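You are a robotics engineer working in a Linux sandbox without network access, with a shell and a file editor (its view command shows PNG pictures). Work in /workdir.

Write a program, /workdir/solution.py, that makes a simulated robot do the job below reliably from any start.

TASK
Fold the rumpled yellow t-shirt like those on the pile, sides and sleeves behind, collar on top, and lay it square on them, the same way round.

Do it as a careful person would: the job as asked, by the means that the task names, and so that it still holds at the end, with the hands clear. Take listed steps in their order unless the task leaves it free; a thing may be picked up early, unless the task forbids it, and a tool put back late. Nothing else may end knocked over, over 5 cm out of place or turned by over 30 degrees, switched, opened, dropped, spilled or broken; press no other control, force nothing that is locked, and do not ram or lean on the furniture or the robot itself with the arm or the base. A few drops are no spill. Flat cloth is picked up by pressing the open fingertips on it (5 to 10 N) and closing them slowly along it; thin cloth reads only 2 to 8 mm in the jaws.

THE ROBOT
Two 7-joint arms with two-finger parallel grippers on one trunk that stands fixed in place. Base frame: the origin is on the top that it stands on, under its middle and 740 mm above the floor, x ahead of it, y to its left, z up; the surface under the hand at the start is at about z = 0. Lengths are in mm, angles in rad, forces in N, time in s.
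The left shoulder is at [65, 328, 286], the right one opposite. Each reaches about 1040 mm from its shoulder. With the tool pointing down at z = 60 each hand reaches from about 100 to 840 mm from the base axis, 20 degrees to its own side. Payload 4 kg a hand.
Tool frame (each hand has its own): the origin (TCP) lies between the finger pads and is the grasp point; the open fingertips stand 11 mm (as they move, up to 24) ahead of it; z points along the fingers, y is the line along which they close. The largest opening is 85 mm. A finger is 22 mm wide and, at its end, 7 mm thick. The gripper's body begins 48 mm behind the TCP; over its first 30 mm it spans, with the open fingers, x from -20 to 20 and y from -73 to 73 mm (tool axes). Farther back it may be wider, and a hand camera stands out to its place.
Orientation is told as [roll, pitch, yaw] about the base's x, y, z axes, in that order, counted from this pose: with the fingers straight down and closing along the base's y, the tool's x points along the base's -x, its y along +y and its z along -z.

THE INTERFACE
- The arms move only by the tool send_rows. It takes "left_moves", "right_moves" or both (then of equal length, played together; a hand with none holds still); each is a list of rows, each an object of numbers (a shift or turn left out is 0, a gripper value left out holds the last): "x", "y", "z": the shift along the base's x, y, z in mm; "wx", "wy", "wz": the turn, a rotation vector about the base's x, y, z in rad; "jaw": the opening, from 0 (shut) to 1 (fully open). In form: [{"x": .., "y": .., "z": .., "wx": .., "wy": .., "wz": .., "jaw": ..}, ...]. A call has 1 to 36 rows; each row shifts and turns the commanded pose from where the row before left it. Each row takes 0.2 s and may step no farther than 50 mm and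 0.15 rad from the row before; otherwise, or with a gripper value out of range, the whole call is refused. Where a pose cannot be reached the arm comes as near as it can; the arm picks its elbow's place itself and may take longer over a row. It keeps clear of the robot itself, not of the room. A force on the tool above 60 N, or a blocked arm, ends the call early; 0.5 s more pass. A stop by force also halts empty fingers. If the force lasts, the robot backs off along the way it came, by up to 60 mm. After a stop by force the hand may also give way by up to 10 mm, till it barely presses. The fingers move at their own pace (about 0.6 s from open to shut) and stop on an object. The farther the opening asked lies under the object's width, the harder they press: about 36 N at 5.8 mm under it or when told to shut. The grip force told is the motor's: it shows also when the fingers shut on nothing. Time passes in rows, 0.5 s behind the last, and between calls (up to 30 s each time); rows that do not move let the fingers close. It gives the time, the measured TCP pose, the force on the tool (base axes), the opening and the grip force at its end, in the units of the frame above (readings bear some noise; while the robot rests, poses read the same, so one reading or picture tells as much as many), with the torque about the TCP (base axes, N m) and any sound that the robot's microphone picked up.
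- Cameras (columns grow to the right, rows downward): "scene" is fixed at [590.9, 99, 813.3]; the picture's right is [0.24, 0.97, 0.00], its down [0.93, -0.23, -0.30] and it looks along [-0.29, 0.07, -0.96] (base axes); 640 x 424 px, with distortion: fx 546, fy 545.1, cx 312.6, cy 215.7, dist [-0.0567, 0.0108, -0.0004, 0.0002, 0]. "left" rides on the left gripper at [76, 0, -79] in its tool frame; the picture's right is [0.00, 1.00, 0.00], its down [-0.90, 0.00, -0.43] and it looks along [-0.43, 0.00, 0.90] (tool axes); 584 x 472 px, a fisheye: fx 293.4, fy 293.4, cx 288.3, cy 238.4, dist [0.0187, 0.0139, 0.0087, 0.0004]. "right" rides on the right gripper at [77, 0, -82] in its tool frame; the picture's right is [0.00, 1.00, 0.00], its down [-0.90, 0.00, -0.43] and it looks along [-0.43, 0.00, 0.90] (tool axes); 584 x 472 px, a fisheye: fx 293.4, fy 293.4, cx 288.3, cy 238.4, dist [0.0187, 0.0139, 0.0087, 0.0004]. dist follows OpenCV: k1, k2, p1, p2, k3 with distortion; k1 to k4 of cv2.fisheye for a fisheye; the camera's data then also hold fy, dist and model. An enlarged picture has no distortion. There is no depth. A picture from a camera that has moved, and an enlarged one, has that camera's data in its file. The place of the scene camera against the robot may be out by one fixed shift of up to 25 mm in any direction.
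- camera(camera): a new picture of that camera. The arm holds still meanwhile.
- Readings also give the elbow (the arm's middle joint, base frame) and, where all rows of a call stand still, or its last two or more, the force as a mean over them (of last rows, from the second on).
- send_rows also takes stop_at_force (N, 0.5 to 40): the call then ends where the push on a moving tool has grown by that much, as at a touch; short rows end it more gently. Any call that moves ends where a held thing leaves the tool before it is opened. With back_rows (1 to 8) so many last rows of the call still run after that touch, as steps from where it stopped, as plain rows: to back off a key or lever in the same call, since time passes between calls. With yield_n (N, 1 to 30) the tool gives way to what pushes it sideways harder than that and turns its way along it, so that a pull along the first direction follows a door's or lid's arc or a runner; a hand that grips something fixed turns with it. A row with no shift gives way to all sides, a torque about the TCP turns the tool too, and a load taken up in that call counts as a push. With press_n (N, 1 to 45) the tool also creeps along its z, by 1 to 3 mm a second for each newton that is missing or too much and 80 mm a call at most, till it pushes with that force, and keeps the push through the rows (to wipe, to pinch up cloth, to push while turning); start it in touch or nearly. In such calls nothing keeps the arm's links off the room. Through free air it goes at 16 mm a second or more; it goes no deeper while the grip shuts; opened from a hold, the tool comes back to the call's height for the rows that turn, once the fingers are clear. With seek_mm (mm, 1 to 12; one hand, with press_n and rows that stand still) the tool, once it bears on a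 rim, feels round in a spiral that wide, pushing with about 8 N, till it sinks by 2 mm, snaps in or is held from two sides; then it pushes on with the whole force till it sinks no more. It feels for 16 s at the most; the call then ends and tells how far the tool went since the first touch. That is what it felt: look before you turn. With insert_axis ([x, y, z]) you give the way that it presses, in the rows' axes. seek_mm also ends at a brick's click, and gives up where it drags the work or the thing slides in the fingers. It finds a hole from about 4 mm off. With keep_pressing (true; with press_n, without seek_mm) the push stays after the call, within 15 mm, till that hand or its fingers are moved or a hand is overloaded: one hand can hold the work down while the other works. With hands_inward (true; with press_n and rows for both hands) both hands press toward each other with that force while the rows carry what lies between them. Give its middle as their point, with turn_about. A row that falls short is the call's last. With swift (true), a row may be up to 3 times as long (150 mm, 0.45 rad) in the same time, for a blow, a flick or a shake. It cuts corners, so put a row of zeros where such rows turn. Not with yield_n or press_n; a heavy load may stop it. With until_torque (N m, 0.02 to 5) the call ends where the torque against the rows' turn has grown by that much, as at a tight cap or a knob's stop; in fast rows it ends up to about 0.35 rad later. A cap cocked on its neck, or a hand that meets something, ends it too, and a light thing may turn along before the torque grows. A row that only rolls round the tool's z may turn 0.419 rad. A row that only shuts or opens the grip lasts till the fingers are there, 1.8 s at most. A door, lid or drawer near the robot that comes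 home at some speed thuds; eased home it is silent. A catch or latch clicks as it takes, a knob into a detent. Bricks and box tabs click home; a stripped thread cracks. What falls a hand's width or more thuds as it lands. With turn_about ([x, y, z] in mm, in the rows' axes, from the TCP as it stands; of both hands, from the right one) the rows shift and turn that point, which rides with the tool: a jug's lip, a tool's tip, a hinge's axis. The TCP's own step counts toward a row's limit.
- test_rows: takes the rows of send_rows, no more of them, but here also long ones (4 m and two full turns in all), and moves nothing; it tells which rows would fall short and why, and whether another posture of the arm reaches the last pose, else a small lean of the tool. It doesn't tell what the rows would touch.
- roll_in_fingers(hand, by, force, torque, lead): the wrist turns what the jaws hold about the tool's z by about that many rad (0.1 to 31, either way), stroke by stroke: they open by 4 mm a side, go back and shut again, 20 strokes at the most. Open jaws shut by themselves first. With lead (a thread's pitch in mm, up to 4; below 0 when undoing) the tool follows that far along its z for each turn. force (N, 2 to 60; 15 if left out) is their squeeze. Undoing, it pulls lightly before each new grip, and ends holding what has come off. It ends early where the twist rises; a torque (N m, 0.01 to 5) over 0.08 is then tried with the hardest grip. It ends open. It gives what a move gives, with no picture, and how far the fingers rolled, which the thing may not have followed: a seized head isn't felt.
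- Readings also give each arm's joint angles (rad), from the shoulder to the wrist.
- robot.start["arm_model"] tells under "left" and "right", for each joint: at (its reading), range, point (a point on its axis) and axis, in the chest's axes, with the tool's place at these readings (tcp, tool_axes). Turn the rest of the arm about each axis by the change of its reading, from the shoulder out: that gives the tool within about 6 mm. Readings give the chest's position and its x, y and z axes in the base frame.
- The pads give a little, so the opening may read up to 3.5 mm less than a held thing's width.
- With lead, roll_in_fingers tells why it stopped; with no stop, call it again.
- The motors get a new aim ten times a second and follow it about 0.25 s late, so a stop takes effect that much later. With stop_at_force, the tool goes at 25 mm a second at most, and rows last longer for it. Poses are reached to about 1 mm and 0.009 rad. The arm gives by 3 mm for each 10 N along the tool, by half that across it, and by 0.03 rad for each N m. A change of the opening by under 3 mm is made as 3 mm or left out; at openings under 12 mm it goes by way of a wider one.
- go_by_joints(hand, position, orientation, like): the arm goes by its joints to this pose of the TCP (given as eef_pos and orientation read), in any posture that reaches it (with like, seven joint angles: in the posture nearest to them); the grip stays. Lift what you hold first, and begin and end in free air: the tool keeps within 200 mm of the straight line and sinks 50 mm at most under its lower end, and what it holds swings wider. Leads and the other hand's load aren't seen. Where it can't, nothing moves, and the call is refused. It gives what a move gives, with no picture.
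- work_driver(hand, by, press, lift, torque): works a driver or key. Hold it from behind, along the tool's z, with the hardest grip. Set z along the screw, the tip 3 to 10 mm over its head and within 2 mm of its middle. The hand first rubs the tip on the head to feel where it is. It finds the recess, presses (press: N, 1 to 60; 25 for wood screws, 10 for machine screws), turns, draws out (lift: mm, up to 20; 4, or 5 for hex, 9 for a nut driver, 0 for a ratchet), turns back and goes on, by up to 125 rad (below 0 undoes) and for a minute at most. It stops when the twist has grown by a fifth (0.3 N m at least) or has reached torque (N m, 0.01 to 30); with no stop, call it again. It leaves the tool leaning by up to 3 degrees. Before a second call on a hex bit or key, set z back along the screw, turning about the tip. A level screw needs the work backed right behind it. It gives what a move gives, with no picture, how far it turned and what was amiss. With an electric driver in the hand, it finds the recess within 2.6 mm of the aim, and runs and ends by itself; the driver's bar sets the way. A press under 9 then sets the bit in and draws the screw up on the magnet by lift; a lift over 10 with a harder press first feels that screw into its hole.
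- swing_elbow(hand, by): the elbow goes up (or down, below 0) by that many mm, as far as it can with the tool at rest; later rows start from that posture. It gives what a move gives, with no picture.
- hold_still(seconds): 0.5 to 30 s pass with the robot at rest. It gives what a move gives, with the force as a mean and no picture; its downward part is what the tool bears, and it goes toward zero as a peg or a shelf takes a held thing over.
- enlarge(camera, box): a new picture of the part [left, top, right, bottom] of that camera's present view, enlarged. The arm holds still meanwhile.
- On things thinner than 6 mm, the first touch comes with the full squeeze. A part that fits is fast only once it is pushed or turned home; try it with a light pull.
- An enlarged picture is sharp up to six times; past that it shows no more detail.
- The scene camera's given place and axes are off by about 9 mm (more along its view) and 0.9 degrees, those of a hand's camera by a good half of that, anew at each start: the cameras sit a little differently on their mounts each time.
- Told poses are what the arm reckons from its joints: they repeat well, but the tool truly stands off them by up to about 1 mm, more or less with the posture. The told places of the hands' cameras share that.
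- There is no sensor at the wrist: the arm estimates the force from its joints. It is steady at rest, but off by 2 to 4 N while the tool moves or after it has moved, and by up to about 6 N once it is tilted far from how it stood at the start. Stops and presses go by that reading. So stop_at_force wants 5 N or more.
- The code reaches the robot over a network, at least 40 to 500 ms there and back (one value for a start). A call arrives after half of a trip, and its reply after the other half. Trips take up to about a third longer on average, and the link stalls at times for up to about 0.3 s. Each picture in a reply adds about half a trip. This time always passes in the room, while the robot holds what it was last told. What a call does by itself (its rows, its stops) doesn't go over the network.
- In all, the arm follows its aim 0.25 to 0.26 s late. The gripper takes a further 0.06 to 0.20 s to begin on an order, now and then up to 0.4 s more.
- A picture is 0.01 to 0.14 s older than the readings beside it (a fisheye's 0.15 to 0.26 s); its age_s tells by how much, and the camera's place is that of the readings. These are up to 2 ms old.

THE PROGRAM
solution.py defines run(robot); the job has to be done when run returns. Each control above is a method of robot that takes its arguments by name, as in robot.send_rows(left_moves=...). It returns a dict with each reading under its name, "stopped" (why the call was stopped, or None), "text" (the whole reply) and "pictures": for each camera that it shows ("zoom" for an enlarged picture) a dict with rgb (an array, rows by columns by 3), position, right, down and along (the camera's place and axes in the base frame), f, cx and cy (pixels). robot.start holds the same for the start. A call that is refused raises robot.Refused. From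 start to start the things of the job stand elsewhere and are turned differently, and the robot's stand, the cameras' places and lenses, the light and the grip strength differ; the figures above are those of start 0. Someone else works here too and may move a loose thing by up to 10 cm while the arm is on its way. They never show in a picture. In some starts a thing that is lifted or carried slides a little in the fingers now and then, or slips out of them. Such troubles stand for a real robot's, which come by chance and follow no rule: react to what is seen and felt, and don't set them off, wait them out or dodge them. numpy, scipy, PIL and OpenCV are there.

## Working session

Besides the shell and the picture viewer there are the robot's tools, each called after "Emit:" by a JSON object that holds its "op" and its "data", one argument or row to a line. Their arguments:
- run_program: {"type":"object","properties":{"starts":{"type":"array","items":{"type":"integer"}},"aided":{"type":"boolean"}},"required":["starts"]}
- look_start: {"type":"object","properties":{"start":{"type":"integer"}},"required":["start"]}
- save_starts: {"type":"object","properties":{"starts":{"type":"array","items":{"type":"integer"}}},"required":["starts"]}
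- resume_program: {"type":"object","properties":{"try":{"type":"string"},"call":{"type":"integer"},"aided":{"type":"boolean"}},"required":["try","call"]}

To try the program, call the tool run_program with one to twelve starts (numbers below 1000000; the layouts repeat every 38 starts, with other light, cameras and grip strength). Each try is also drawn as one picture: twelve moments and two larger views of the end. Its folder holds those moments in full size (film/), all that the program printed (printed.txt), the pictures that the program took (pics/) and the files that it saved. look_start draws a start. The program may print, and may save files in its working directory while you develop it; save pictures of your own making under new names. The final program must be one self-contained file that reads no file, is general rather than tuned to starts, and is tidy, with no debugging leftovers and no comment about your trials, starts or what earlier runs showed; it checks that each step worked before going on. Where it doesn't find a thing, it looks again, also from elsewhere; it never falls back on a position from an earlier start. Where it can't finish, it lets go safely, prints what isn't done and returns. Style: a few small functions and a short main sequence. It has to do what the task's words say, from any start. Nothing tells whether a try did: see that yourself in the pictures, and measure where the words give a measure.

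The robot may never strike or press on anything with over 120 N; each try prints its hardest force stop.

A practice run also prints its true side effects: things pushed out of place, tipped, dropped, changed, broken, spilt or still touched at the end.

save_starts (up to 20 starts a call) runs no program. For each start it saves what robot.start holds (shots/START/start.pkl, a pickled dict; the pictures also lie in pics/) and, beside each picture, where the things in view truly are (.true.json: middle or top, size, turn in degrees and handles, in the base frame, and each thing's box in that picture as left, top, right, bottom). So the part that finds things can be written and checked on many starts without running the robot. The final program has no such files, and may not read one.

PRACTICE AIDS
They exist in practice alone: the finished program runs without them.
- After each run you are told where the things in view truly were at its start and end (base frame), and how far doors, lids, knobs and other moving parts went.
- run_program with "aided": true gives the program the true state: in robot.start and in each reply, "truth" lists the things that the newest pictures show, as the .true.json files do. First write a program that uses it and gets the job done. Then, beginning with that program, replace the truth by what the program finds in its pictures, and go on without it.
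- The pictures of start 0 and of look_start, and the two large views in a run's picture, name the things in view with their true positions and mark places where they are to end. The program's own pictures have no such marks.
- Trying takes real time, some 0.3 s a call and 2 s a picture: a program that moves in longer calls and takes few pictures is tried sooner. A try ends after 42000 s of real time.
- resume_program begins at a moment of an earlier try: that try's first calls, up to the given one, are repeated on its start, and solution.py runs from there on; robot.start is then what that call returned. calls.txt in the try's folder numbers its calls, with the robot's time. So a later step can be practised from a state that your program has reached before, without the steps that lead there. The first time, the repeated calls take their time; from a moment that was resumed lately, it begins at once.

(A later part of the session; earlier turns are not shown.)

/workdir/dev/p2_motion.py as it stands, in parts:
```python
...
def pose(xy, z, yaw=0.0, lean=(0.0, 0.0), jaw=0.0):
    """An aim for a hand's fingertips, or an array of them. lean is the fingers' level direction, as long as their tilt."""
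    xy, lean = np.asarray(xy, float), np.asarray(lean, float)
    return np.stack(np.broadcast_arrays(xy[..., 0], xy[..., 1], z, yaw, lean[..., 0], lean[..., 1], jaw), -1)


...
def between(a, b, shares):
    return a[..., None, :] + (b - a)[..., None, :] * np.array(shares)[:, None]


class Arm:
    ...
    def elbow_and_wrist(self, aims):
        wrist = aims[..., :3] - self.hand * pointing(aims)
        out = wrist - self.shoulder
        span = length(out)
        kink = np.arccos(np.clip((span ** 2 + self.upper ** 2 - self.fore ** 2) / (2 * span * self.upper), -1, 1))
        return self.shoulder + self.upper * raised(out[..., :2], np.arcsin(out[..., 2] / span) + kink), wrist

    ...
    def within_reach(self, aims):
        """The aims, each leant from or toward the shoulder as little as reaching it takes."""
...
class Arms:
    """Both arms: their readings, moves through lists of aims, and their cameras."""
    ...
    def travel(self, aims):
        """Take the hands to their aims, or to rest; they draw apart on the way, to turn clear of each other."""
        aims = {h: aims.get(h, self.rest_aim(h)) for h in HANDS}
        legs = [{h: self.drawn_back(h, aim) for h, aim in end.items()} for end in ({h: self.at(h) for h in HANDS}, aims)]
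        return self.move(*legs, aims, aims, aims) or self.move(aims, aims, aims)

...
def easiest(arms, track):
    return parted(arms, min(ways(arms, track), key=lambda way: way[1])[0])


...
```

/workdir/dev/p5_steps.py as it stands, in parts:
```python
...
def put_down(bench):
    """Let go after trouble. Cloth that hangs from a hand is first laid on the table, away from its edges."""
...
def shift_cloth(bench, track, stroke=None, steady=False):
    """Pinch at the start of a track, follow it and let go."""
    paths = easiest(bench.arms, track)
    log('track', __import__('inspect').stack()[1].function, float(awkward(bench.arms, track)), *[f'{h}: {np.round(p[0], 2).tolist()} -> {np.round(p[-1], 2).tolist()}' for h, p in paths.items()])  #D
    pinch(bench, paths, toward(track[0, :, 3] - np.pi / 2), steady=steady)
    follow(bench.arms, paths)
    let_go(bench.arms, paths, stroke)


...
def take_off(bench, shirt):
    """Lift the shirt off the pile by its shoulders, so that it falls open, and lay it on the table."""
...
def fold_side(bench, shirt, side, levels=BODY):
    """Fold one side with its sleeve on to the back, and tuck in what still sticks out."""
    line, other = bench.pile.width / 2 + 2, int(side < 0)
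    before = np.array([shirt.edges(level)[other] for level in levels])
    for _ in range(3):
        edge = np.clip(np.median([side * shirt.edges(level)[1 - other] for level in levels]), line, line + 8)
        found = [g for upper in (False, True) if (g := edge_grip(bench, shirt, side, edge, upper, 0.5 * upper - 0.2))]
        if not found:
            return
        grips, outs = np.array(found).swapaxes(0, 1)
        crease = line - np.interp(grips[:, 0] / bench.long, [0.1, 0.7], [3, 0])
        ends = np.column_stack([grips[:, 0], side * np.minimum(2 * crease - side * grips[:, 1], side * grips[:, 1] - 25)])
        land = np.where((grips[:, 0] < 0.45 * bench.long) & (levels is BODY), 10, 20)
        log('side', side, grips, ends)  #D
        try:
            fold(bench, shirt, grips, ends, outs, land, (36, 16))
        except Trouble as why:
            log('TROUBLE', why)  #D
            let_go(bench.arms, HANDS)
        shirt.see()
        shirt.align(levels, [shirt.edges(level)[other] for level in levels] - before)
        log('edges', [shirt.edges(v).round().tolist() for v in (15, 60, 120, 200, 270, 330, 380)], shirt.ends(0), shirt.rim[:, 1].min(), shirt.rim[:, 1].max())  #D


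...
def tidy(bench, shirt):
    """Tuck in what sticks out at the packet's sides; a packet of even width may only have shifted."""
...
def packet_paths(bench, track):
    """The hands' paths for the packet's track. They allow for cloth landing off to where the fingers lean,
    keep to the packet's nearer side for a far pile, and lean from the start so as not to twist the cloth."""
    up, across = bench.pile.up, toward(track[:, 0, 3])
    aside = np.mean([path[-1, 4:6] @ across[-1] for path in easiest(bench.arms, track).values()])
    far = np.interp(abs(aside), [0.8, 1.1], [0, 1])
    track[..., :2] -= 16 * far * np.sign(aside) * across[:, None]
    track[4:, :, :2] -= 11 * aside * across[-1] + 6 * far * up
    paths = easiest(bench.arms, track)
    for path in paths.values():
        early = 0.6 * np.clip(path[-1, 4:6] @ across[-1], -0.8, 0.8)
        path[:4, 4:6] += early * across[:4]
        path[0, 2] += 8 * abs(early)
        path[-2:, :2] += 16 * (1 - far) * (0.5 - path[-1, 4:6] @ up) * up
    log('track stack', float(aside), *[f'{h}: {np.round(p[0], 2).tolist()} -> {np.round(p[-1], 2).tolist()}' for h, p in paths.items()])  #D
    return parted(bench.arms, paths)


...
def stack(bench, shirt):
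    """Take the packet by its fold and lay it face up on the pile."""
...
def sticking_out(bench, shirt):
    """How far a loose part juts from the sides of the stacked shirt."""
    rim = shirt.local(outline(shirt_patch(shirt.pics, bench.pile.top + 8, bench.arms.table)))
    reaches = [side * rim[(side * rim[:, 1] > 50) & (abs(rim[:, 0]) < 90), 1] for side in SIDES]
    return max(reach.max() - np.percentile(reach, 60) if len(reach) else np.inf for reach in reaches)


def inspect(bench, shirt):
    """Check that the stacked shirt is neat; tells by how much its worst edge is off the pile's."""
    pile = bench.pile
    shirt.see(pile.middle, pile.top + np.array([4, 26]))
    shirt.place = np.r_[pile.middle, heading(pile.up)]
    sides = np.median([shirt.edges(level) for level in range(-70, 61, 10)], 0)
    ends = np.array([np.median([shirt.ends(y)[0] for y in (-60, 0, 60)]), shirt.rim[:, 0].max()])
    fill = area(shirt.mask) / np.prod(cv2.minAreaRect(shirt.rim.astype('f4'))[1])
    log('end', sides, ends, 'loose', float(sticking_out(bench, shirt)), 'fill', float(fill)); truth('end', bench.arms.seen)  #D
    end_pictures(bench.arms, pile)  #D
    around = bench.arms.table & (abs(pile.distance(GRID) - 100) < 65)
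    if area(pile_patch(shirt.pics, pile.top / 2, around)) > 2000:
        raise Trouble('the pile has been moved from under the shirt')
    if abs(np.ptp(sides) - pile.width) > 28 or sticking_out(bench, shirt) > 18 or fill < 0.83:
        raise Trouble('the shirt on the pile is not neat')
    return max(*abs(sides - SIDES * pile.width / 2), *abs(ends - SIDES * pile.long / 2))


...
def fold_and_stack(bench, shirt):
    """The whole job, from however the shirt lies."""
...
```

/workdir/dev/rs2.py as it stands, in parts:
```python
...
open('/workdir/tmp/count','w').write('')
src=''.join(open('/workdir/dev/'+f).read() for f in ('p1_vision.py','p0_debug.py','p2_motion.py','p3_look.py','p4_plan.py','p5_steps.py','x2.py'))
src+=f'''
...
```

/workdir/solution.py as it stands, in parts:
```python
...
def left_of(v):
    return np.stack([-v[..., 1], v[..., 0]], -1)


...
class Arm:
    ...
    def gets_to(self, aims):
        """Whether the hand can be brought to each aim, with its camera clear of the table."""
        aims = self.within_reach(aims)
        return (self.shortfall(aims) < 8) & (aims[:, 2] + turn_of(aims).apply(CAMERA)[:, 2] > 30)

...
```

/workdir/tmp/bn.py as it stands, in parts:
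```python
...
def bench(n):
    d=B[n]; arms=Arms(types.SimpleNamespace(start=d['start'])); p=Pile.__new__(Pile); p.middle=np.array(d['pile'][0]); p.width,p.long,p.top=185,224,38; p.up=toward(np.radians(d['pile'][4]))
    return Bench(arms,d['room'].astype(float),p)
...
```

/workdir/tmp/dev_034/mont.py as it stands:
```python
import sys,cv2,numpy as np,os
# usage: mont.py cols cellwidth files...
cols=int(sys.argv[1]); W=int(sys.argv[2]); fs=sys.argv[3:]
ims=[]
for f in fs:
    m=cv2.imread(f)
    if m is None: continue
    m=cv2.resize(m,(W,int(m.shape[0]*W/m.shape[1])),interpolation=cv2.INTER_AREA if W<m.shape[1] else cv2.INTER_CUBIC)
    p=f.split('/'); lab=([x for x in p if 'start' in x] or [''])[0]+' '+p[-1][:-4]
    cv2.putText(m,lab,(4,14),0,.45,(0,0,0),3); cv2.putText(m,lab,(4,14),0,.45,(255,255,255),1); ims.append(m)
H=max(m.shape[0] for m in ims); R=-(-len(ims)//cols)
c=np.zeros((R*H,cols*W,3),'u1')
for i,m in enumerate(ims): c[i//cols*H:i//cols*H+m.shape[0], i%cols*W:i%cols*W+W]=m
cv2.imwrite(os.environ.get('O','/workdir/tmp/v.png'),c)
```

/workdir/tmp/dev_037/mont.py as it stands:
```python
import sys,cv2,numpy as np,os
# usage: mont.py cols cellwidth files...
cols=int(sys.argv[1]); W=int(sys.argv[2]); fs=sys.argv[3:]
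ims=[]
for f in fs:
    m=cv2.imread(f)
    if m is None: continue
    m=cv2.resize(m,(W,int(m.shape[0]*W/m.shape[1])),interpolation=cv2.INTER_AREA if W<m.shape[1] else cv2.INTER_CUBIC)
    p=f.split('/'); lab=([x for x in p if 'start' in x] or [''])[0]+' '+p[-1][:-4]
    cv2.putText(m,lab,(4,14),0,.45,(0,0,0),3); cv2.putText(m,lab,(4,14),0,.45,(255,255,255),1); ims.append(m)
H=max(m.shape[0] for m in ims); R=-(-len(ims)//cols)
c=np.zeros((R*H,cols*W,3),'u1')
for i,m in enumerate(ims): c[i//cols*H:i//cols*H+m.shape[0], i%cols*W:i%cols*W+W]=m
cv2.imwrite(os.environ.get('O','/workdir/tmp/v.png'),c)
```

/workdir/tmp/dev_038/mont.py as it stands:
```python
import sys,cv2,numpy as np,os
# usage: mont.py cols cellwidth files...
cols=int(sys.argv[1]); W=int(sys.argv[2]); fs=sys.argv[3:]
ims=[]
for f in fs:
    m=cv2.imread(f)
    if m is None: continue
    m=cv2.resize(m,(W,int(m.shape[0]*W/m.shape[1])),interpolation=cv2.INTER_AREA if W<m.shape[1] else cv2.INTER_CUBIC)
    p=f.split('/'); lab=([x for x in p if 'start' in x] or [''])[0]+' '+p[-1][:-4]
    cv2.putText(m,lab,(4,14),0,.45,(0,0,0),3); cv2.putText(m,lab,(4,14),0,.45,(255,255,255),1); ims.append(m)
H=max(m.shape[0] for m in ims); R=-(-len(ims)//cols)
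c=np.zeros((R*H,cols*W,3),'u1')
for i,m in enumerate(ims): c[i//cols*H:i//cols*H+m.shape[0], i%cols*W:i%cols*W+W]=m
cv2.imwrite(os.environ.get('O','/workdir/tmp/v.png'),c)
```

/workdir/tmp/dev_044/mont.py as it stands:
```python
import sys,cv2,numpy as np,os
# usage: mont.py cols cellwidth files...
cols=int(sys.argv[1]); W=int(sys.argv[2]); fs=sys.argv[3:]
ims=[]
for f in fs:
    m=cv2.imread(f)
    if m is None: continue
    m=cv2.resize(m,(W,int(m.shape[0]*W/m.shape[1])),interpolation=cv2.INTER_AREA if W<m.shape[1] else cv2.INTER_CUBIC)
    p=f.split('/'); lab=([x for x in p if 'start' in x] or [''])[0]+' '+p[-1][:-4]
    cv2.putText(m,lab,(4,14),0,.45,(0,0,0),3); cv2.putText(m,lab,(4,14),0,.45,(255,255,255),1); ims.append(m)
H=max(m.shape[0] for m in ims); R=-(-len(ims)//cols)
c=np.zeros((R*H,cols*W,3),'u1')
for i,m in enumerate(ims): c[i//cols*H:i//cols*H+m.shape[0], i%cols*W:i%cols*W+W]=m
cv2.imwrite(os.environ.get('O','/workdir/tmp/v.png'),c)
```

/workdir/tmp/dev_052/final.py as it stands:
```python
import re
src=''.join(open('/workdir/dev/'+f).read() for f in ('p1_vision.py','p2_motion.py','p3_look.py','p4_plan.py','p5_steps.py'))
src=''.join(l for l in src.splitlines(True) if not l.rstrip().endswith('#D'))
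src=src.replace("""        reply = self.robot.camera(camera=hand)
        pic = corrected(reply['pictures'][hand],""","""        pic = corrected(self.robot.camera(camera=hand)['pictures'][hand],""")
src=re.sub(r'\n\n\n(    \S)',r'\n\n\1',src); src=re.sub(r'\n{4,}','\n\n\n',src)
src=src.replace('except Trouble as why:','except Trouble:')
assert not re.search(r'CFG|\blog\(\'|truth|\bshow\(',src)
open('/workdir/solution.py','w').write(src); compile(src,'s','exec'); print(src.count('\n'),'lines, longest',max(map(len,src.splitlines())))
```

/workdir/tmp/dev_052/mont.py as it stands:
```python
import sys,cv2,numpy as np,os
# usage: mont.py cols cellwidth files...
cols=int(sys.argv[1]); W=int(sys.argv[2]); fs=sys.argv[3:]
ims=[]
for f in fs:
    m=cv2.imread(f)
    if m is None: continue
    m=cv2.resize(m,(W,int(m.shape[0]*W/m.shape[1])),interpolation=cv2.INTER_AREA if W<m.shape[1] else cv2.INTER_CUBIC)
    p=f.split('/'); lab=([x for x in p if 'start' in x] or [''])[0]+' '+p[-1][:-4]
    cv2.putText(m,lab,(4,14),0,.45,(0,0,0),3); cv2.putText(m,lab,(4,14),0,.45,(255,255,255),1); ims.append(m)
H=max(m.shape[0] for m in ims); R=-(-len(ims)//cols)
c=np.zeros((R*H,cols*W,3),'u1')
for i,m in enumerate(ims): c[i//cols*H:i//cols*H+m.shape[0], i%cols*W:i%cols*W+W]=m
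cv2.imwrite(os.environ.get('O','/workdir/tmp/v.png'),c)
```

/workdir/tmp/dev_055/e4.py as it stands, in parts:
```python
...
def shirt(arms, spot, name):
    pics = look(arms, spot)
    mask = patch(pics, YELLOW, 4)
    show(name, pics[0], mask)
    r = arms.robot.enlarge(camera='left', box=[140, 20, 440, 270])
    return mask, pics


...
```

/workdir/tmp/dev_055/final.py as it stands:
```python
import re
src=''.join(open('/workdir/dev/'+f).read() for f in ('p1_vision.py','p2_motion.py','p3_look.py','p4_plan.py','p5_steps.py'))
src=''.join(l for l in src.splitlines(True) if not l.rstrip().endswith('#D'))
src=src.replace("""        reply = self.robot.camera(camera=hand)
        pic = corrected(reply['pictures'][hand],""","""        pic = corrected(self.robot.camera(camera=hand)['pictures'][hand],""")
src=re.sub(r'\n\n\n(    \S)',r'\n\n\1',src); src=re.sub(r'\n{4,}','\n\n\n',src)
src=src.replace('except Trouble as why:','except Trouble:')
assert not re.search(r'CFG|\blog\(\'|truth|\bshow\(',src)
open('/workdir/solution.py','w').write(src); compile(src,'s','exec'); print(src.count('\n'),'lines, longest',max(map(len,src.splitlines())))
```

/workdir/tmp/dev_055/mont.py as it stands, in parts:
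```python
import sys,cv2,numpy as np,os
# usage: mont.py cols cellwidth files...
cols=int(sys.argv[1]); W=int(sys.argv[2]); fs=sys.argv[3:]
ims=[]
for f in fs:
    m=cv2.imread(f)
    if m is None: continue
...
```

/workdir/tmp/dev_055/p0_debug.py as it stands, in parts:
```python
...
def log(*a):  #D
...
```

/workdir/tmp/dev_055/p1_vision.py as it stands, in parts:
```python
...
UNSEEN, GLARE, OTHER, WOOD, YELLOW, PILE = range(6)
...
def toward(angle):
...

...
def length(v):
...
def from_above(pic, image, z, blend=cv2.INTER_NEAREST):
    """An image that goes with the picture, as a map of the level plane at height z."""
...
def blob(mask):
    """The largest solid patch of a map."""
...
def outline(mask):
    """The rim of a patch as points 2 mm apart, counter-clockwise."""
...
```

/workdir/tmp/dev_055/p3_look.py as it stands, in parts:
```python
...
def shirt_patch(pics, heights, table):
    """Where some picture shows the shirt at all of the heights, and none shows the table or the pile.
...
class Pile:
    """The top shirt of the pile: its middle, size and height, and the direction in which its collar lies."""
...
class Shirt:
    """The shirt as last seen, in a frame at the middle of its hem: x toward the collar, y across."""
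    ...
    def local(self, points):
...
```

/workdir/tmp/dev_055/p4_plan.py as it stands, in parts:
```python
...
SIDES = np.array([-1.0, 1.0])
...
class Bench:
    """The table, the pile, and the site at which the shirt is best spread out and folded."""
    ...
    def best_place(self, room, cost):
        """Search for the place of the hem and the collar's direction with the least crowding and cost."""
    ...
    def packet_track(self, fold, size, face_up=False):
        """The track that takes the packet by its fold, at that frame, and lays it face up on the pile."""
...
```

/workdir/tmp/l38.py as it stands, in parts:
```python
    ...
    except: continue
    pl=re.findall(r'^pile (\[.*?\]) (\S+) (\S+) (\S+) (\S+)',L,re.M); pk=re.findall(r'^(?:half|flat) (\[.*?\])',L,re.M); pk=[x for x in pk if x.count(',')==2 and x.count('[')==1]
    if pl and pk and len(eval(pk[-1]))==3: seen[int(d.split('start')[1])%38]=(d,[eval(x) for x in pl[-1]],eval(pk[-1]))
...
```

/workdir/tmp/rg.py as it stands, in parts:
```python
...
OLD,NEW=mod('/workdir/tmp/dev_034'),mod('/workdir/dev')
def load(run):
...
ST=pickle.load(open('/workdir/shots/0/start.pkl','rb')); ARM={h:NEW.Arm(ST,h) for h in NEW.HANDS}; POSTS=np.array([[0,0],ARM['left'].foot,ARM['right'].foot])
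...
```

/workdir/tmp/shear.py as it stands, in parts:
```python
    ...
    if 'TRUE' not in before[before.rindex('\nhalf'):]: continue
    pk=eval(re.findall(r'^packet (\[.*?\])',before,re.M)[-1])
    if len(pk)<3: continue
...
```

View /workdir/tmp/v.png

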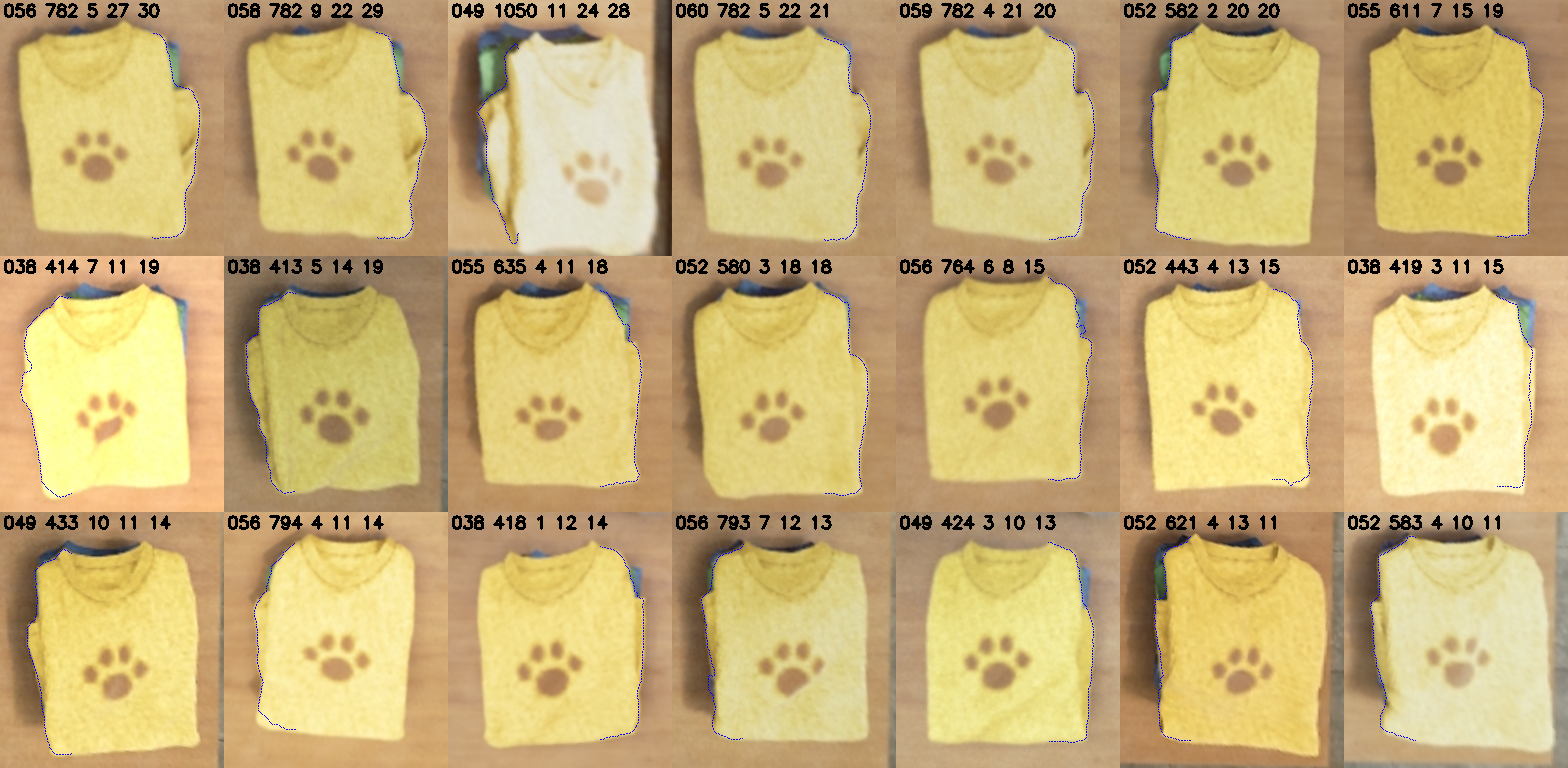

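```bash
cd /workdir/dev; python3 - <<'E'
s=open('p5_steps.py').read()
def rep(a,b):
    global s; assert s.count(a)==1,a; s=s.replace(a,b)
rep('''    keep to the packet's nearer side for a far pile, and lean from the start so as not to twist the cloth."""''',
    '''    and keep to the packet's nearer side for a far pile. So as not to twist the cloth or shift its layers,
    the hands lean aside from the start, and lean back alike."""''')
rep('''    paths = easiest(bench.arms, track)
    for path in paths.values():
        early =''','''    paths = easiest(bench.arms, track)
    least = np.minimum(*(path[4:, 4:6] @ up for path in paths.values()))
    for path in paths.values():
        path[4:, 4:6] += EVEN * (1 - far) * np.outer(least - path[4:, 4:6] @ up, up)
        early =''')
rep("[0.1, 0.7], [3, 0])","[0.1, 0.7], [3, -3])")
rep('''def inspect(bench, shirt):''','''def peeping_out(bench, shirt):
    """How far the hem shows beside the top layer, with each side seen by the camera that is most nearly over it."""
    z, steps = bench.pile.top + 8, []
    for side in SIDES:
        pic = min(shirt.pics, key=lambda pic: abs(shirt.local(pic['position'][:2])[1] - side * bench.pile.width / 2))
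        own = from_above(pic, pic['labels'], z) == YELLOW
        rim = shirt.local(outline(blob(own | shirt_patch(shirt.pics, z, bench.arms.table))))
        reach = np.array([np.max(side * rim[abs(rim[:, 0] - level) < 4, 1], initial=0) for level in range(-20, 71, 10)])
        steps.append(np.max(reach[:-2] - reach[2:]))
    return max(steps)


def inspect(bench, shirt):''')
rep("""    if abs(np.ptp(sides) - pile.width) > 28 or sticking_out(bench, shirt) > 18 or fill < 0.83:
""","""    loose = max(sticking_out(bench, shirt), peeping_out(bench, shirt))
    if abs(np.ptp(sides) - pile.width) > 28 or loose > 18 or fill < 0.83:
""")
rep("'fill', float(fill))","'peep', float(peeping_out(bench, shirt)), 'fill', float(fill))")
open('p5_steps.py','w').write(s)
E
cd ../tmp; cat > gaps.py <<'E'
from rg import *
M=NEW; exec(''.join(open('/workdir/dev/'+f).read() for f in('p4_plan.py','p5_steps.py')),M.__dict__)
seen={}
for d in sorted(glob.glob('/workdir/runs/0[3-5]*_start*/log.txt')):
    L=open(d).read(); s=int(d.split('start')[1].split('/')[0])
    if '\ncarry' in L and '\npacket' in L and '\npile' in L:
        b=L[:L.index('\ncarry')]; pk=eval(re.findall(r'^packet (\[.*?\])',b,re.M)[-1])
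        if len(pk)==3: seen[s%38]=(pk,re.findall(r'^pile (\[.*?\]) (\S+) (\S+) (\S+) (\S+)',b,re.M)[-1])
arms=M.Arms(types.SimpleNamespace(start=ST))
for l,(pk,pl) in sorted(seen.items(),key=lambda t:float(t[1][1][4])//20):
    b=M.Bench.__new__(M.Bench); b.arms=arms; b.pile=arms.pile=p=M.Pile.__new__(M.Pile); p.middle=np.array(eval(pl[0])); p.width,p.long,p.top=map(float,pl[1:4]); p.up=M.toward(np.radians(float(pl[4]))); t='L%2d %s %4.0f'%(l,p.middle.round(),float(pl[4]))
    for M.EVEN in (0,1):
        P=M.packet_paths(b,b.packet_track(np.array(pk)/[1,1,57.3],(228,186))); P={h:arms.arm[h].within_reach(np.vstack([P[h],P[h][-1]+M.pose(-45*p.up,8)])) for h in M.HANDS}
        def sp(h):
            e,w=arms.arm[h].elbow_and_wrist(P[h]); return np.concatenate([M.between(P[h][:,:3],w,np.linspace(.5,1,8)),M.between(w,e,np.linspace(0,1,20))],1)
        g=M.length(sp('left')[:,:,None]-sp('right')[:,None]).min((1,2))
        t+=' | up L %s R %s gap %s'%(*[(P[h][[5,8],4:6]@p.up).round(1) for h in M.HANDS],g[[4,6,8,9]].round().astype(int))
    print(t)
E
python3 gaps.py
```

```text
L 8 [388. 375.] -177 | up L [0.6 0.6] R [0.5 0.2] gap [167 180 204 218] | up L [0.5 0.2] R [0.5 0.2] gap [166 177 196 208]
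L16 [387. 376.] -177 | up L [0.6 0.6] R [0.5 0.2] gap [167 180 204 222] | up L [0.5 0.2] R [0.5 0.2] gap [166 177 196 211]
L17 [487. 377.] -177 | up L [0.6 0.5] R [0.3 0.1] gap [191 205 227 233] | up L [0.3 0.1] R [0.3 0.1] gap [188 199 214 225]
L31 [587. 374.] -177 | up L [0.5 0.3] R [ 0.2 -0.2] gap [206 220 239 244] | up L [ 0.2 -0.2] R [ 0.2 -0.2] gap [204 214 226 238]
L28 [256. 432.] -134 | up L [0.6 0.6] R [ 0.1 -0.3] gap [180 200 238 251] | up L [ 0.1 -0.1] R [ 0.1 -0.3] gap [163 171 180 185]
L13 [ 879. -188.]   93 | up L [ 0.1 -0.3] R [0.7 0.6] gap [170 188 227 243] | up L [ 0.1 -0.3] R [ 0.2 -0.1] gap [ 75  97 171 198]
L24 [ 981. -190.]   94 | up L [-0.  -0.5] R [0.8 0.6] gap [164 179 192 185] | up L [-0.  -0.5] R [0.8 0.6] gap [164 179 192 185]
L 3 [753. 204.]  138 | up L [ 0.3 -0.1] R [0.6 0.4] gap [154 155 168 176] | up L [ 0.3 -0.1] R [ 0.3 -0.1] gap [140 140 137 127]
L37 [611. 344.]  137 | up L [0.6 0.4] R [0.7 0.6] gap [169 159 149 147] | up L [0.6 0.4] R [0.6 0.4] gap [151 148 144 130]
L 2 [541. 273.]  137 | up L [0.6 0.5] R [0.6 0.6] gap [127 117 122 120] | up L [0.6 0.5] R [0.6 0.5] gap [119 107 109 111]
L 5 [543. 345.]  137 | up L [0.6 0.5] R [0.7 0.6] gap [158 150 141 140] | up L [0.6 0.5] R [0.6 0.5] gap [149 141 138 134]
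L21 [682. 415.]  137 | up L [0.5 0.3] R [0.7 0.6] gap [199 190 181 176] | up L [0.5 0.3] R [0.5 0.3] gap [170 175 175 158]
L25 [682. 276.]  138 | up L [0.4 0.1] R [0.6 0.5] gap [157 154 155 160] | up L [0.4 0.1] R [0.4 0.1] gap [143 143 141 127]
L10 [826. 271.]  136 | up L [ 0.2 -0.2] R [0.6 0.4] gap [170 166 178 183] | up L [ 0.2 -0.2] R [ 0.2 -0.2] gap [156 149 146 133]
L12 [823. 204.]  137 | up L [ 0.1 -0.3] R [0.5 0.3] gap [160 162 178 185] | up L [ 0.1 -0.3] R [ 0.1 -0.3] gap [144 138 134 124]
L22 [753. 275.]  137 | up L [ 0.3 -0. ] R [0.6 0.4] gap [166 159 167 174] | up L [ 0.3 -0. ] R [ 0.3 -0. ] gap [147 148 142 131]
L20 [542. 203.]  136 | up L [0.6 0.4] R [0.6 0.6] gap [116 119 116 118] | up L [0.6 0.4] R [0.6 0.4] gap [106 110 113 110]
```

```bash
cd /workdir/dev; python3 - <<'E'
s=open('p5_steps.py').read()
def rep(a,b):
    global s; assert s.count(a)==1,a; s=s.replace(a,b)
rep('''    the hands lean aside from the start, and lean back alike."""''','''    the hands lean aside from the start, and the nearer one leans back no more than the other can."""''')
rep('''    least = np.minimum(*(path[4:, 4:6] @ up for path in paths.values()))
    for path in paths.values():
        path[4:, 4:6] += EVEN * (1 - far) * np.outer(least - path[4:, 4:6] @ up, up)
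''','''    nearer, other = sorted(paths.values(), key=lambda path: aside * path[-1, :2] @ across[-1])
    nearer[4:, 4:6] -= EVEN * min(2 * abs(aside), 1 - far) * np.outer(np.maximum((nearer - other)[4:, 4:6] @ up, 0), up)
    for path in paths.values():
''')
rep("-= 11 * aside","-= 8 * aside")
open('p5_steps.py','w').write(s)
E
cd ../tmp; python3 gaps.py; python3 - <<'E'
s=open('gaps.py').read()
s=s.replace("for l,(pk,pl) in sorted(seen.items(),key=lambda t:float(t[1][1][4])//20):","for l,(pk,pl),dx in [(l,seen[l],d) for l in (3,10,12,25) for d in ([100,0],[0,100],[0,-100],[-70,-70])]:").replace("np.array(eval(pl[0]));","np.array(eval(pl[0]))+dx;")
exec(s)
E
```

```text
L 8 [388. 375.] -177 | up L [0.6 0.6] R [0.5 0.2] gap [167 180 204 218] | up L [0.6 0.6] R [0.5 0.2] gap [167 180 204 218]
L16 [387. 376.] -177 | up L [0.6 0.6] R [0.5 0.2] gap [167 180 208 222] | up L [0.6 0.6] R [0.5 0.2] gap [167 180 208 222]
L17 [487. 377.] -177 | up L [0.6 0.5] R [0.3 0.1] gap [191 205 227 233] | up L [0.6 0.5] R [0.3 0.1] gap [191 205 227 233]
L31 [587. 374.] -177 | up L [0.5 0.3] R [ 0.2 -0.2] gap [206 220 239 244] | up L [0.5 0.3] R [ 0.2 -0.2] gap [206 220 239 244]
L28 [256. 432.] -134 | up L [0.6 0.6] R [ 0.1 -0.3] gap [180 200 238 251] | up L [0.6 0.6] R [ 0.1 -0.3] gap [180 200 238 251]
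L13 [ 879. -188.]   93 | up L [ 0.1 -0.3] R [0.7 0.6] gap [170 188 224 247] | up L [ 0.1 -0.3] R [0.7 0.6] gap [170 188 224 247]
L24 [ 981. -190.]   94 | up L [-0.  -0.5] R [0.8 0.6] gap [164 179 189 178] | up L [-0.  -0.5] R [0.8 0.6] gap [164 179 189 178]
L 3 [753. 204.]  138 | up L [ 0.2 -0.1] R [0.6 0.4] gap [154 154 167 176] | up L [ 0.2 -0.1] R [ 0.2 -0.1] gap [139 140 136 127]
L37 [611. 344.]  137 | up L [0.6 0.4] R [0.7 0.6] gap [169 159 149 147] | up L [0.6 0.4] R [0.6 0.4] gap [160 155 145 132]
L 2 [541. 273.]  137 | up L [0.6 0.5] R [0.6 0.6] gap [127 117 122 120] | up L [0.6 0.5] R [0.6 0.6] gap [126 115 121 119]
L 5 [543. 345.]  137 | up L [0.6 0.5] R [0.7 0.6] gap [158 150 141 140] | up L [0.6 0.5] R [0.6 0.6] gap [160 147 140 139]
L21 [682. 415.]  137 | up L [0.5 0.2] R [0.7 0.6] gap [199 190 178 176] | up L [0.5 0.2] R [0.5 0.2] gap [169 173 171 157]
L25 [682. 276.]  138 | up L [0.4 0.1] R [0.6 0.5] gap [157 154 154 159] | up L [0.4 0.1] R [0.5 0.2] gap [146 147 138 127]
L10 [826. 271.]  136 | up L [ 0.2 -0.2] R [0.6 0.4] gap [170 169 178 183] | up L [ 0.2 -0.2] R [ 0.2 -0.2] gap [155 153 146 133]
L12 [823. 204.]  137 | up L [ 0.1 -0.3] R [0.5 0.3] gap [160 161 179 186] | up L [ 0.1 -0.3] R [ 0.1 -0.3] gap [143 137 138 127]
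L22 [753. 275.]  137 | up L [ 0.3 -0. ] R [0.6 0.4] gap [170 162 169 174] | up L [ 0.3 -0. ] R [ 0.3 -0. ] gap [151 152 146 135]
L20 [542. 203.]  136 | up L [0.6 0.4] R [0.6 0.6] gap [116 119 116 118] | up L [0.6 0.4] R [0.6 0.6] gap [115 119 116 118]
L 3 [853. 204.]  138 | up L [ 0.  -0.4] R [0.5 0.2] gap [169 172 187 194] | up L [ 0.  -0.4] R [ 0.  -0.4] gap [153 149 146 136]
L 3 [753. 304.]  138 | up L [ 0.3 -0. ] R [0.6 0.4] gap [176 167 173 178] | up L [ 0.3 -0. ] R [ 0.3 -0. ] gap [157 158 154 140]
L 3 [753. 104.]  138 | up L [ 0.1 -0.3] R [0.5 0.4] gap [140 151 175 184] | up L [ 0.1 -0.3] R [ 0.2 -0.2] gap [122 123 131 126]
L 3 [683. 134.]  138 | up L [ 0.3 -0.1] R [0.6 0.5] gap [124 132 155 164] | up L [ 0.3 -0.1] R [0.4 0.1] gap [118 119 125 123]
L10 [926. 271.]  136 | up L [-0.  -0.5] R [0.5 0.1] gap [178 178 191 184] | up L [-0.  -0.5] R [0.5 0.1] gap [178 178 191 184]
L10 [826. 371.]  136 | up L [ 0.2 -0.1] R [0.6 0.4] gap [194 186 192 206] | up L [ 0.2 -0.1] R [0.5 0.3] gap [191 183 186 178]
L10 [826. 171.]  136 | up L [ 0.1 -0.3] R [0.5 0.3] gap [155 161 179 186] | up L [ 0.1 -0.3] R [ 0.1 -0.3] gap [134 133 131 121]
L10 [756. 201.]  136 | up L [ 0.2 -0.1] R [0.6 0.4] gap [152 149 163 170] | up L [ 0.2 -0.1] R [ 0.2 -0.1] gap [132 131 128 118]
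L12 [923. 204.]  137 | up L [-0.1 -0.6] R [0.4 0.1] gap [170 176 187 195] | up L [-0.1 -0.6] R [0.4 0.1] gap [170 176 187 195]
L12 [823. 304.]  137 | up L [ 0.2 -0.2] R [0.6 0.4] gap [177 173 182 187] | up L [ 0.2 -0.2] R [ 0.2 -0.1] gap [169 158 158 147]
L12 [823. 104.]  137 | up L [-0.  -0.4] R [0.5 0.3] gap [154 163 187 195] | up L [-0.  -0.4] R [-0.  -0.4] gap [129 129 130 123]
L12 [753. 134.]  137 | up L [ 0.2 -0.2] R [0.6 0.4] gap [142 147 170 178] | up L [ 0.2 -0.2] R [ 0.2 -0.2] gap [123 125 125 118]
L25 [782. 276.]  138 | up L [ 0.2 -0.1] R [0.6 0.4] gap [170 166 175 179] | up L [ 0.2 -0.1] R [ 0.2 -0.1] gap [155 154 151 137]
L25 [682. 376.]  138 | up L [0.5 0.2] R [0.7 0.5] gap [187 180 172 169] | up L [0.5 0.2] R [0.5 0.2] gap [162 169 164 148]
L25 [682. 176.]  138 | up L [0.3 0. ] R [0.6 0.5] gap [133 134 150 159] | up L [0.3 0. ] R [0.4 0.1] gap [127 123 125 120]
L25 [612. 206.]  138 | up L [0.5 0.2] R [0.6 0.6] gap [123 122 130 139] | up L [0.5 0.2] R [0.5 0.4] gap [118 119 119 116]
```

```bash
cd /workdir/dev; sed -i 's/-= EVEN \* min/-= min/' p5_steps.py; cat > x2.py <<'E'

def end_pictures(*a): pass
def trial(b, s):
    try:
        tidy(b, s); stack(b, s); inspect(b, s)
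    except Trouble as why:
        log('TROUBLE', why); del b.check_pile; b.site = b.best_place(b.flat_room, b.folding_cost)
        try: put_down(b); fold_and_stack(b, s)
        except (Trouble, OutOfReach) as why: log('TROUBLE', why)
    b.arms.travel({})
E
python3 rs2.py "[dict(s=782)]"; cd ../tmp; cat > peep.py <<'E'
from rg import *
M=NEW; exec(''.join(open('/workdir/dev/'+f).read() for f in('p4_plan.py','p5_steps.py')),M.__dict__); out=[]
for f in sorted(f for r in sys.argv[1:] for f in glob.glob(f'endpk/{r}*.pkl')):
    pics,table,place=pickle.load(open(f,'rb')); sh=M.Shirt.__new__(M.Shirt); sh.place=place; sh.pics=pics
    b=types.SimpleNamespace(pile=types.SimpleNamespace(top=42,width=189),arms=types.SimpleNamespace(table=table)); out.append((round(M.peeping_out(b,sh)),f[6:-4].replace('_start',':')))
print(*['%s=%d'%(n,v) for v,n in sorted(out)[::-1]])
E
python3 peep.py 0
```

```text
056:782=27 049:1050=24 060:782=22 058:782=22 059:782=21 052:582=20 052:580=18 055:611=15 038:413=14 052:621=13 052:443=13 056:793=12 056:790=12 038:418=12 056:794=11 055:635=11 052:594=11 049:433=11 038:419=11 038:414=11 056:773=10 052:583=10 049:424=10 049:1058=9 038:422=9 056:764=8 056:760=8 052:441=8 049:434=8 038:412=8 056:789=7 056:788=7 055:622=7 052:437=7 049:1034=7 056:761=6 055:666=6 055:640=6 052:435=6 049:427=6 049:425=6 049:432=5 056:791=4 055:704=4 055:610=4 049:545=4 038:421=4 056:796=3 055:626=3 055:613=3 038:420=3 038:417=3 055:664=2 055:648=2 052:444=2 052:439=2 052:438=2 049:436=2 038:423=2 038:416=2 038:415=2 055:628=1 049:429=1
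```

Emit:
{"op": "resume_program", "data": {
  "try": "056_start782",
  "call": 108,
  "aided": true
}}

```text
start 782: the program ran to its end; ended at 668 s after 153 calls; force stops 0; side effects: none; picture: runs/061_start782/film.png
truly, at the start (base frame, mm): yellow t-shirt middle [495.0, 66.0, 32.0], its own corners (two of the hem, then the upper outer ends) [[420.0, 93.0, 1.0], [490.0, 72.0, 1.0], [501.0, -44.0, 1.0], [475.0, 159.0, 1.0]], the middle of its top edge [563.0, 12.0, 5.0], 21% lying open; folded green t-shirt middle [752.0, 276.0, 31.0], turned 46.0 degrees
truly, at the end (base frame, mm): yellow t-shirt middle [754.0, 265.0, 54.0], its own corners (two of the hem, then the upper outer ends) [[657.0, 270.0, 47.0], [769.0, 373.0, 53.0], [726.0, 301.0, 45.0], [714.0, 262.0, 53.0]], the middle of its top edge [661.0, 350.0, 42.0], 33% lying open
cfg {'s': 782}
carry -0.06 225.19 180.36
end [-84.81, 104.6] [-121.55, 112.7] loose 4.79 peep 18.81 fill 0.89
TROUBLE the shirt on the pile is not neat
carry -0.07 227.37 202.17
end [-98.59, 103.84] [-110.78, 113.59] loose 2.89 peep 1.51 fill 0.92
```

```bash
cd /workdir/runs/061_start782; grep -E '^(TROUBLE|takeoff|way|MISSED|print)' log.txt; python3 ../../dev/mont.py 7 224 d*.png
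```

```text
TROUBLE the shirt on the pile is not neat
takeoff 184.68 16.78
way 0 False 284.54
way 1 False 351.44
print 0.0
```

View /workdir/tmp/v.png

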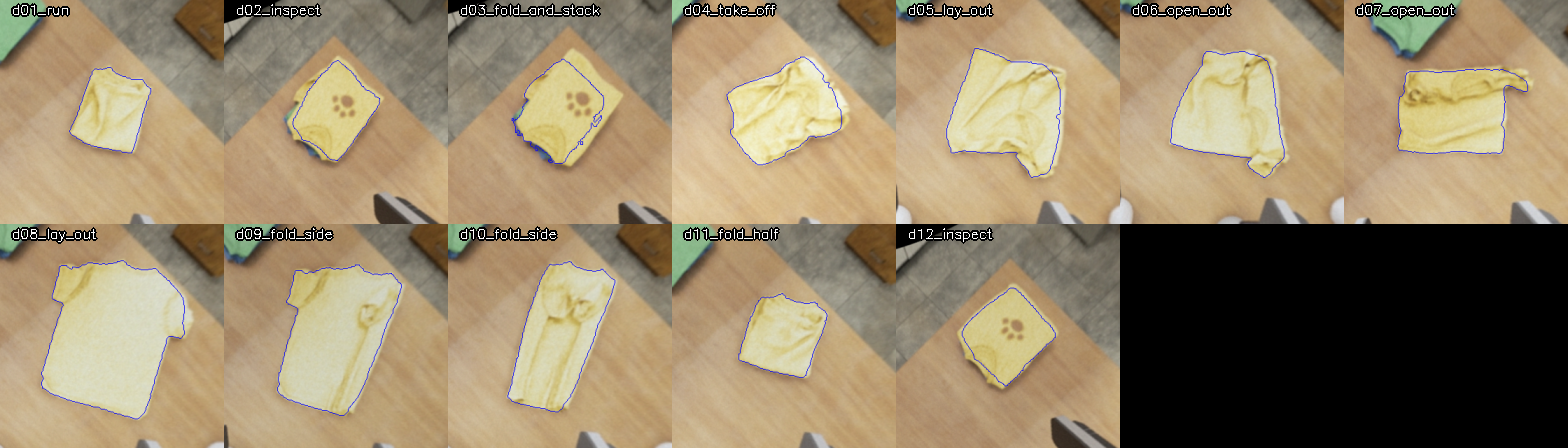

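```bash
cd /workdir/dev; python3 final.py; cd ..; wc -l solution.py; diff tmp/final_055.py solution.py; cd tmp; cat > toff.py <<'E'
from rg import *
M=NEW; exec(''.join(open('/workdir/dev/'+f).read() for f in('p4_plan.py','p5_steps.py')),M.__dict__)
arms=M.Arms(types.SimpleNamespace(start=ST))
def sc(bench,track):
    for h,p in M.easiest(arms,track).items(): print('   ',h,'lean up %.2f aside %.2f'%(p[0,4:6]@bench.pile.up,p[0,4:6]@M.left_of(bench.pile.up)),arms.arm[h].gets_to(p).astype(int))
M.shift_cloth=sc
for run in ['056_start782','055_start611','052_start580','052_start582','056_start773','049_start1050','052_start439','056_start794','056_start788']:
    pics,table,place=pickle.load(open(f'endpk/{run}.pkl','rb'))
    p=M.Pile.__new__(M.Pile); p.middle=place[:2]; p.width,p.long,p.top=187,228,42; p.up=M.toward(place[2]); nd=M.ndimage
    b=M.Bench(arms,2*(nd.distance_transform_edt(table)-nd.distance_transform_edt(~table)),p); M.log=lambda *a:print(run,'L%d'%(int(run[9:])%38),*a)
    try: M.take_off(b,types.SimpleNamespace(see=lambda *a:0))
    except M.OutOfReach: print('    refused')
E
python3 toff.py
```

```text
1245 lines, longest 126
1245 solution.py
1035c1035
<         crease = line - np.interp(grips[:, 0] / bench.long, [0.1, 0.7], [3, 0])
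---
>         crease = line - np.interp(grips[:, 0] / bench.long, [0.1, 0.7], [3, -3])
1095c1095,1096
<     keep to the packet's nearer side for a far pile, and lean from the start so as not to twist the cloth."""
---
>     and keep to the packet's nearer side for a far pile. So as not to twist the cloth or shift its layers,
>     the hands lean aside from the start, and the nearer one leans back no more than the other can."""
1100c1101
<     track[4:, :, :2] -= 11 * aside * across[-1] + 6 * far * up
---
>     track[4:, :, :2] -= 8 * aside * across[-1] + 6 * far * up
1101a1103,1104
>     nearer, other = sorted(paths.values(), key=lambda path: aside * path[-1, :2] @ across[-1])
>     nearer[4:, 4:6] -= min(2 * abs(aside), 1 - far) * np.outer(np.maximum((nearer - other)[4:, 4:6] @ up, 0), up)
1149a1153,1164
> def peeping_out(bench, shirt):
>     """How far the hem shows beside the top layer, with each side seen by the camera that is most nearly over it."""
>     z, steps = bench.pile.top + 8, []
>     for side in SIDES:
>         pic = min(shirt.pics, key=lambda pic: abs(shirt.local(pic['position'][:2])[1] - side * bench.pile.width / 2))
>         own = from_above(pic, pic['labels'], z) == YELLOW
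>         rim = shirt.local(outline(blob(own | shirt_patch(shirt.pics, z, bench.arms.table))))
>         reach = np.array([np.max(side * rim[abs(rim[:, 0] - level) < 4, 1], initial=0) for level in range(-20, 71, 10)])
>         steps.append(np.max(reach[:-2] - reach[2:]))
>     return max(steps)
> 
> 
1161c1176,1177
<     if abs(np.ptp(sides) - pile.width) > 28 or sticking_out(bench, shirt) > 18 or fill < 0.83:
---
>     loose = max(sticking_out(bench, shirt), peeping_out(bench, shirt))
>     if abs(np.ptp(sides) - pile.width) > 28 or loose > 18 or fill < 0.83:
056_start782 L22 place [359.90070199  40.03368656 -56.15421327] room 0.0 total 204.5113980211799
056_start782 L22 takeoff 204.5113980211799 17.480289670318186
    right lean up -0.00 aside -0.42 [1 1 1 1 1 1 1 1 1]
    left lean up 0.00 aside 0.00 [1 1 1 1 1 1 1 1 1]
055_start611 L3 place [220.77772904  22.86578004 -18.95459291] room 0.0 total 8.761477642872357
055_start611 L3 place [ 3.76312099e+02 -4.71428827e-02 -5.92231925e+01] room 0.0 total 202.6993606743074
055_start611 L3 takeoff 202.6993606743074 14.100235603389669
    right lean up -0.02 aside -0.27 [1 1 1 1 1 1 1 1 1]
    left lean up 0.00 aside 0.00 [1 1 1 1 1 1 1 1 1]
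052_start580 L10 place [214.79698381  22.52599506 -17.62259399] room 0.0 total 12.301157458294886
052_start580 L10 place [495.75783814 268.72111045 140.09330068] room 0.0 total 208.24103908304056
052_start580 L10 takeoff 208.24103908304056 24.885369959973048
    left lean up -0.10 aside -0.11 [1 1 1 1 1 1 1 1 1]
    right lean up -0.04 aside -0.60 [1 1 1 1 1 1 1 1 1]
052_start582 L12 place [222.48885496  27.73989465 -16.54266333] room 0.0 total 11.743965809890447
052_start582 L12 place [359.72442444 -50.52944881 -65.44189484] room 0.0 total 205.2814424492672
052_start582 L12 takeoff 205.2814424492672 21.03115243596962
    right lean up -0.05 aside -0.42 [1 1 1 1 1 1 1 1 1]
    left lean up -0.11 aside -0.10 [1 1 1 1 1 1 1 1 1]
056_start773 L13 place [ 611.58967041   93.16790299 -151.44798077] room 0.0 total 13.83558247710014
056_start773 L13 place [395.74577443 -43.42299661  84.10498497] room 0.0 total 222.9311224088656
056_start773 L13 takeoff 222.9311224088656 43.181122408820166
    right lean up 0.14 aside -0.61 [1 1 1 1 1 1 1 1 1]
    left lean up -0.27 aside -0.42 [1 1 1 1 1 1 1 1 1]
049_start1050 L24 place [ 616.42703564   37.89544863 -137.27766481] room 0.0 total 203.66565925202033
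049_start1050 L24 place [411.93609726 256.15057417 -73.9013143 ] room 0.0 total 258.4610543425171
049_start1050 L24 takeoff 258.4610543425171 78.40582424565143
    refused
052_start439 L21 place [265.00787232 243.24314194 -36.89497697] room 1.2648840145216953 total 10.603248288229707
052_start439 L21 place [287.74478026 147.16204089 -47.58566711] room 0.0 total 208.02271607189408
052_start439 L21 takeoff 208.02271607189408 21.66040955929714
    right lean up 0.10 aside -0.62 [1 1 1 1 1 1 1 1 1]
    left lean up 0.00 aside 0.00 [1 1 1 1 1 1 1 1 1]
056_start794 L34 place [232.92211412  33.45317088 -17.22826801] room 0.0 total 12.421329991151811
056_start794 L34 place [488.78376937 125.23429382  -7.30177013] room 5.91715976331361e-05 total 205.07048092097986
056_start794 L34 takeoff 205.07042174938223 15.640421749357072
    right lean up -0.26 aside -0.40 [1 1 1 1 1 1 1 1 1]
    left lean up 0.00 aside 0.00 [1 1 1 1 1 1 1 1 1]
056_start788 L28 place [230.28686424 -30.72842434  17.16930326] room 0.0 total 8.392806083047216
056_start788 L28 place [511.57260248 -21.62252081  -1.30669934] room 0.005205623219487253 total 219.22231641177862
056_start788 L28 takeoff 219.21711078855913 21.888985788566355
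    right lean up 0.00 aside 0.00 [1 1 1 1 1 1 1 1 1]
    left lean up 0.37 aside -0.00 [1 1 1 1 1 1 1 1 1]
```

```bash
cd /workdir; cp solution.py tmp/final_062.py; mkdir -p tmp/dev_062; cp dev/p*.py tmp/dev_062; grep -c '#D\|CFG\|log(' solution.py
```

```text
1
```

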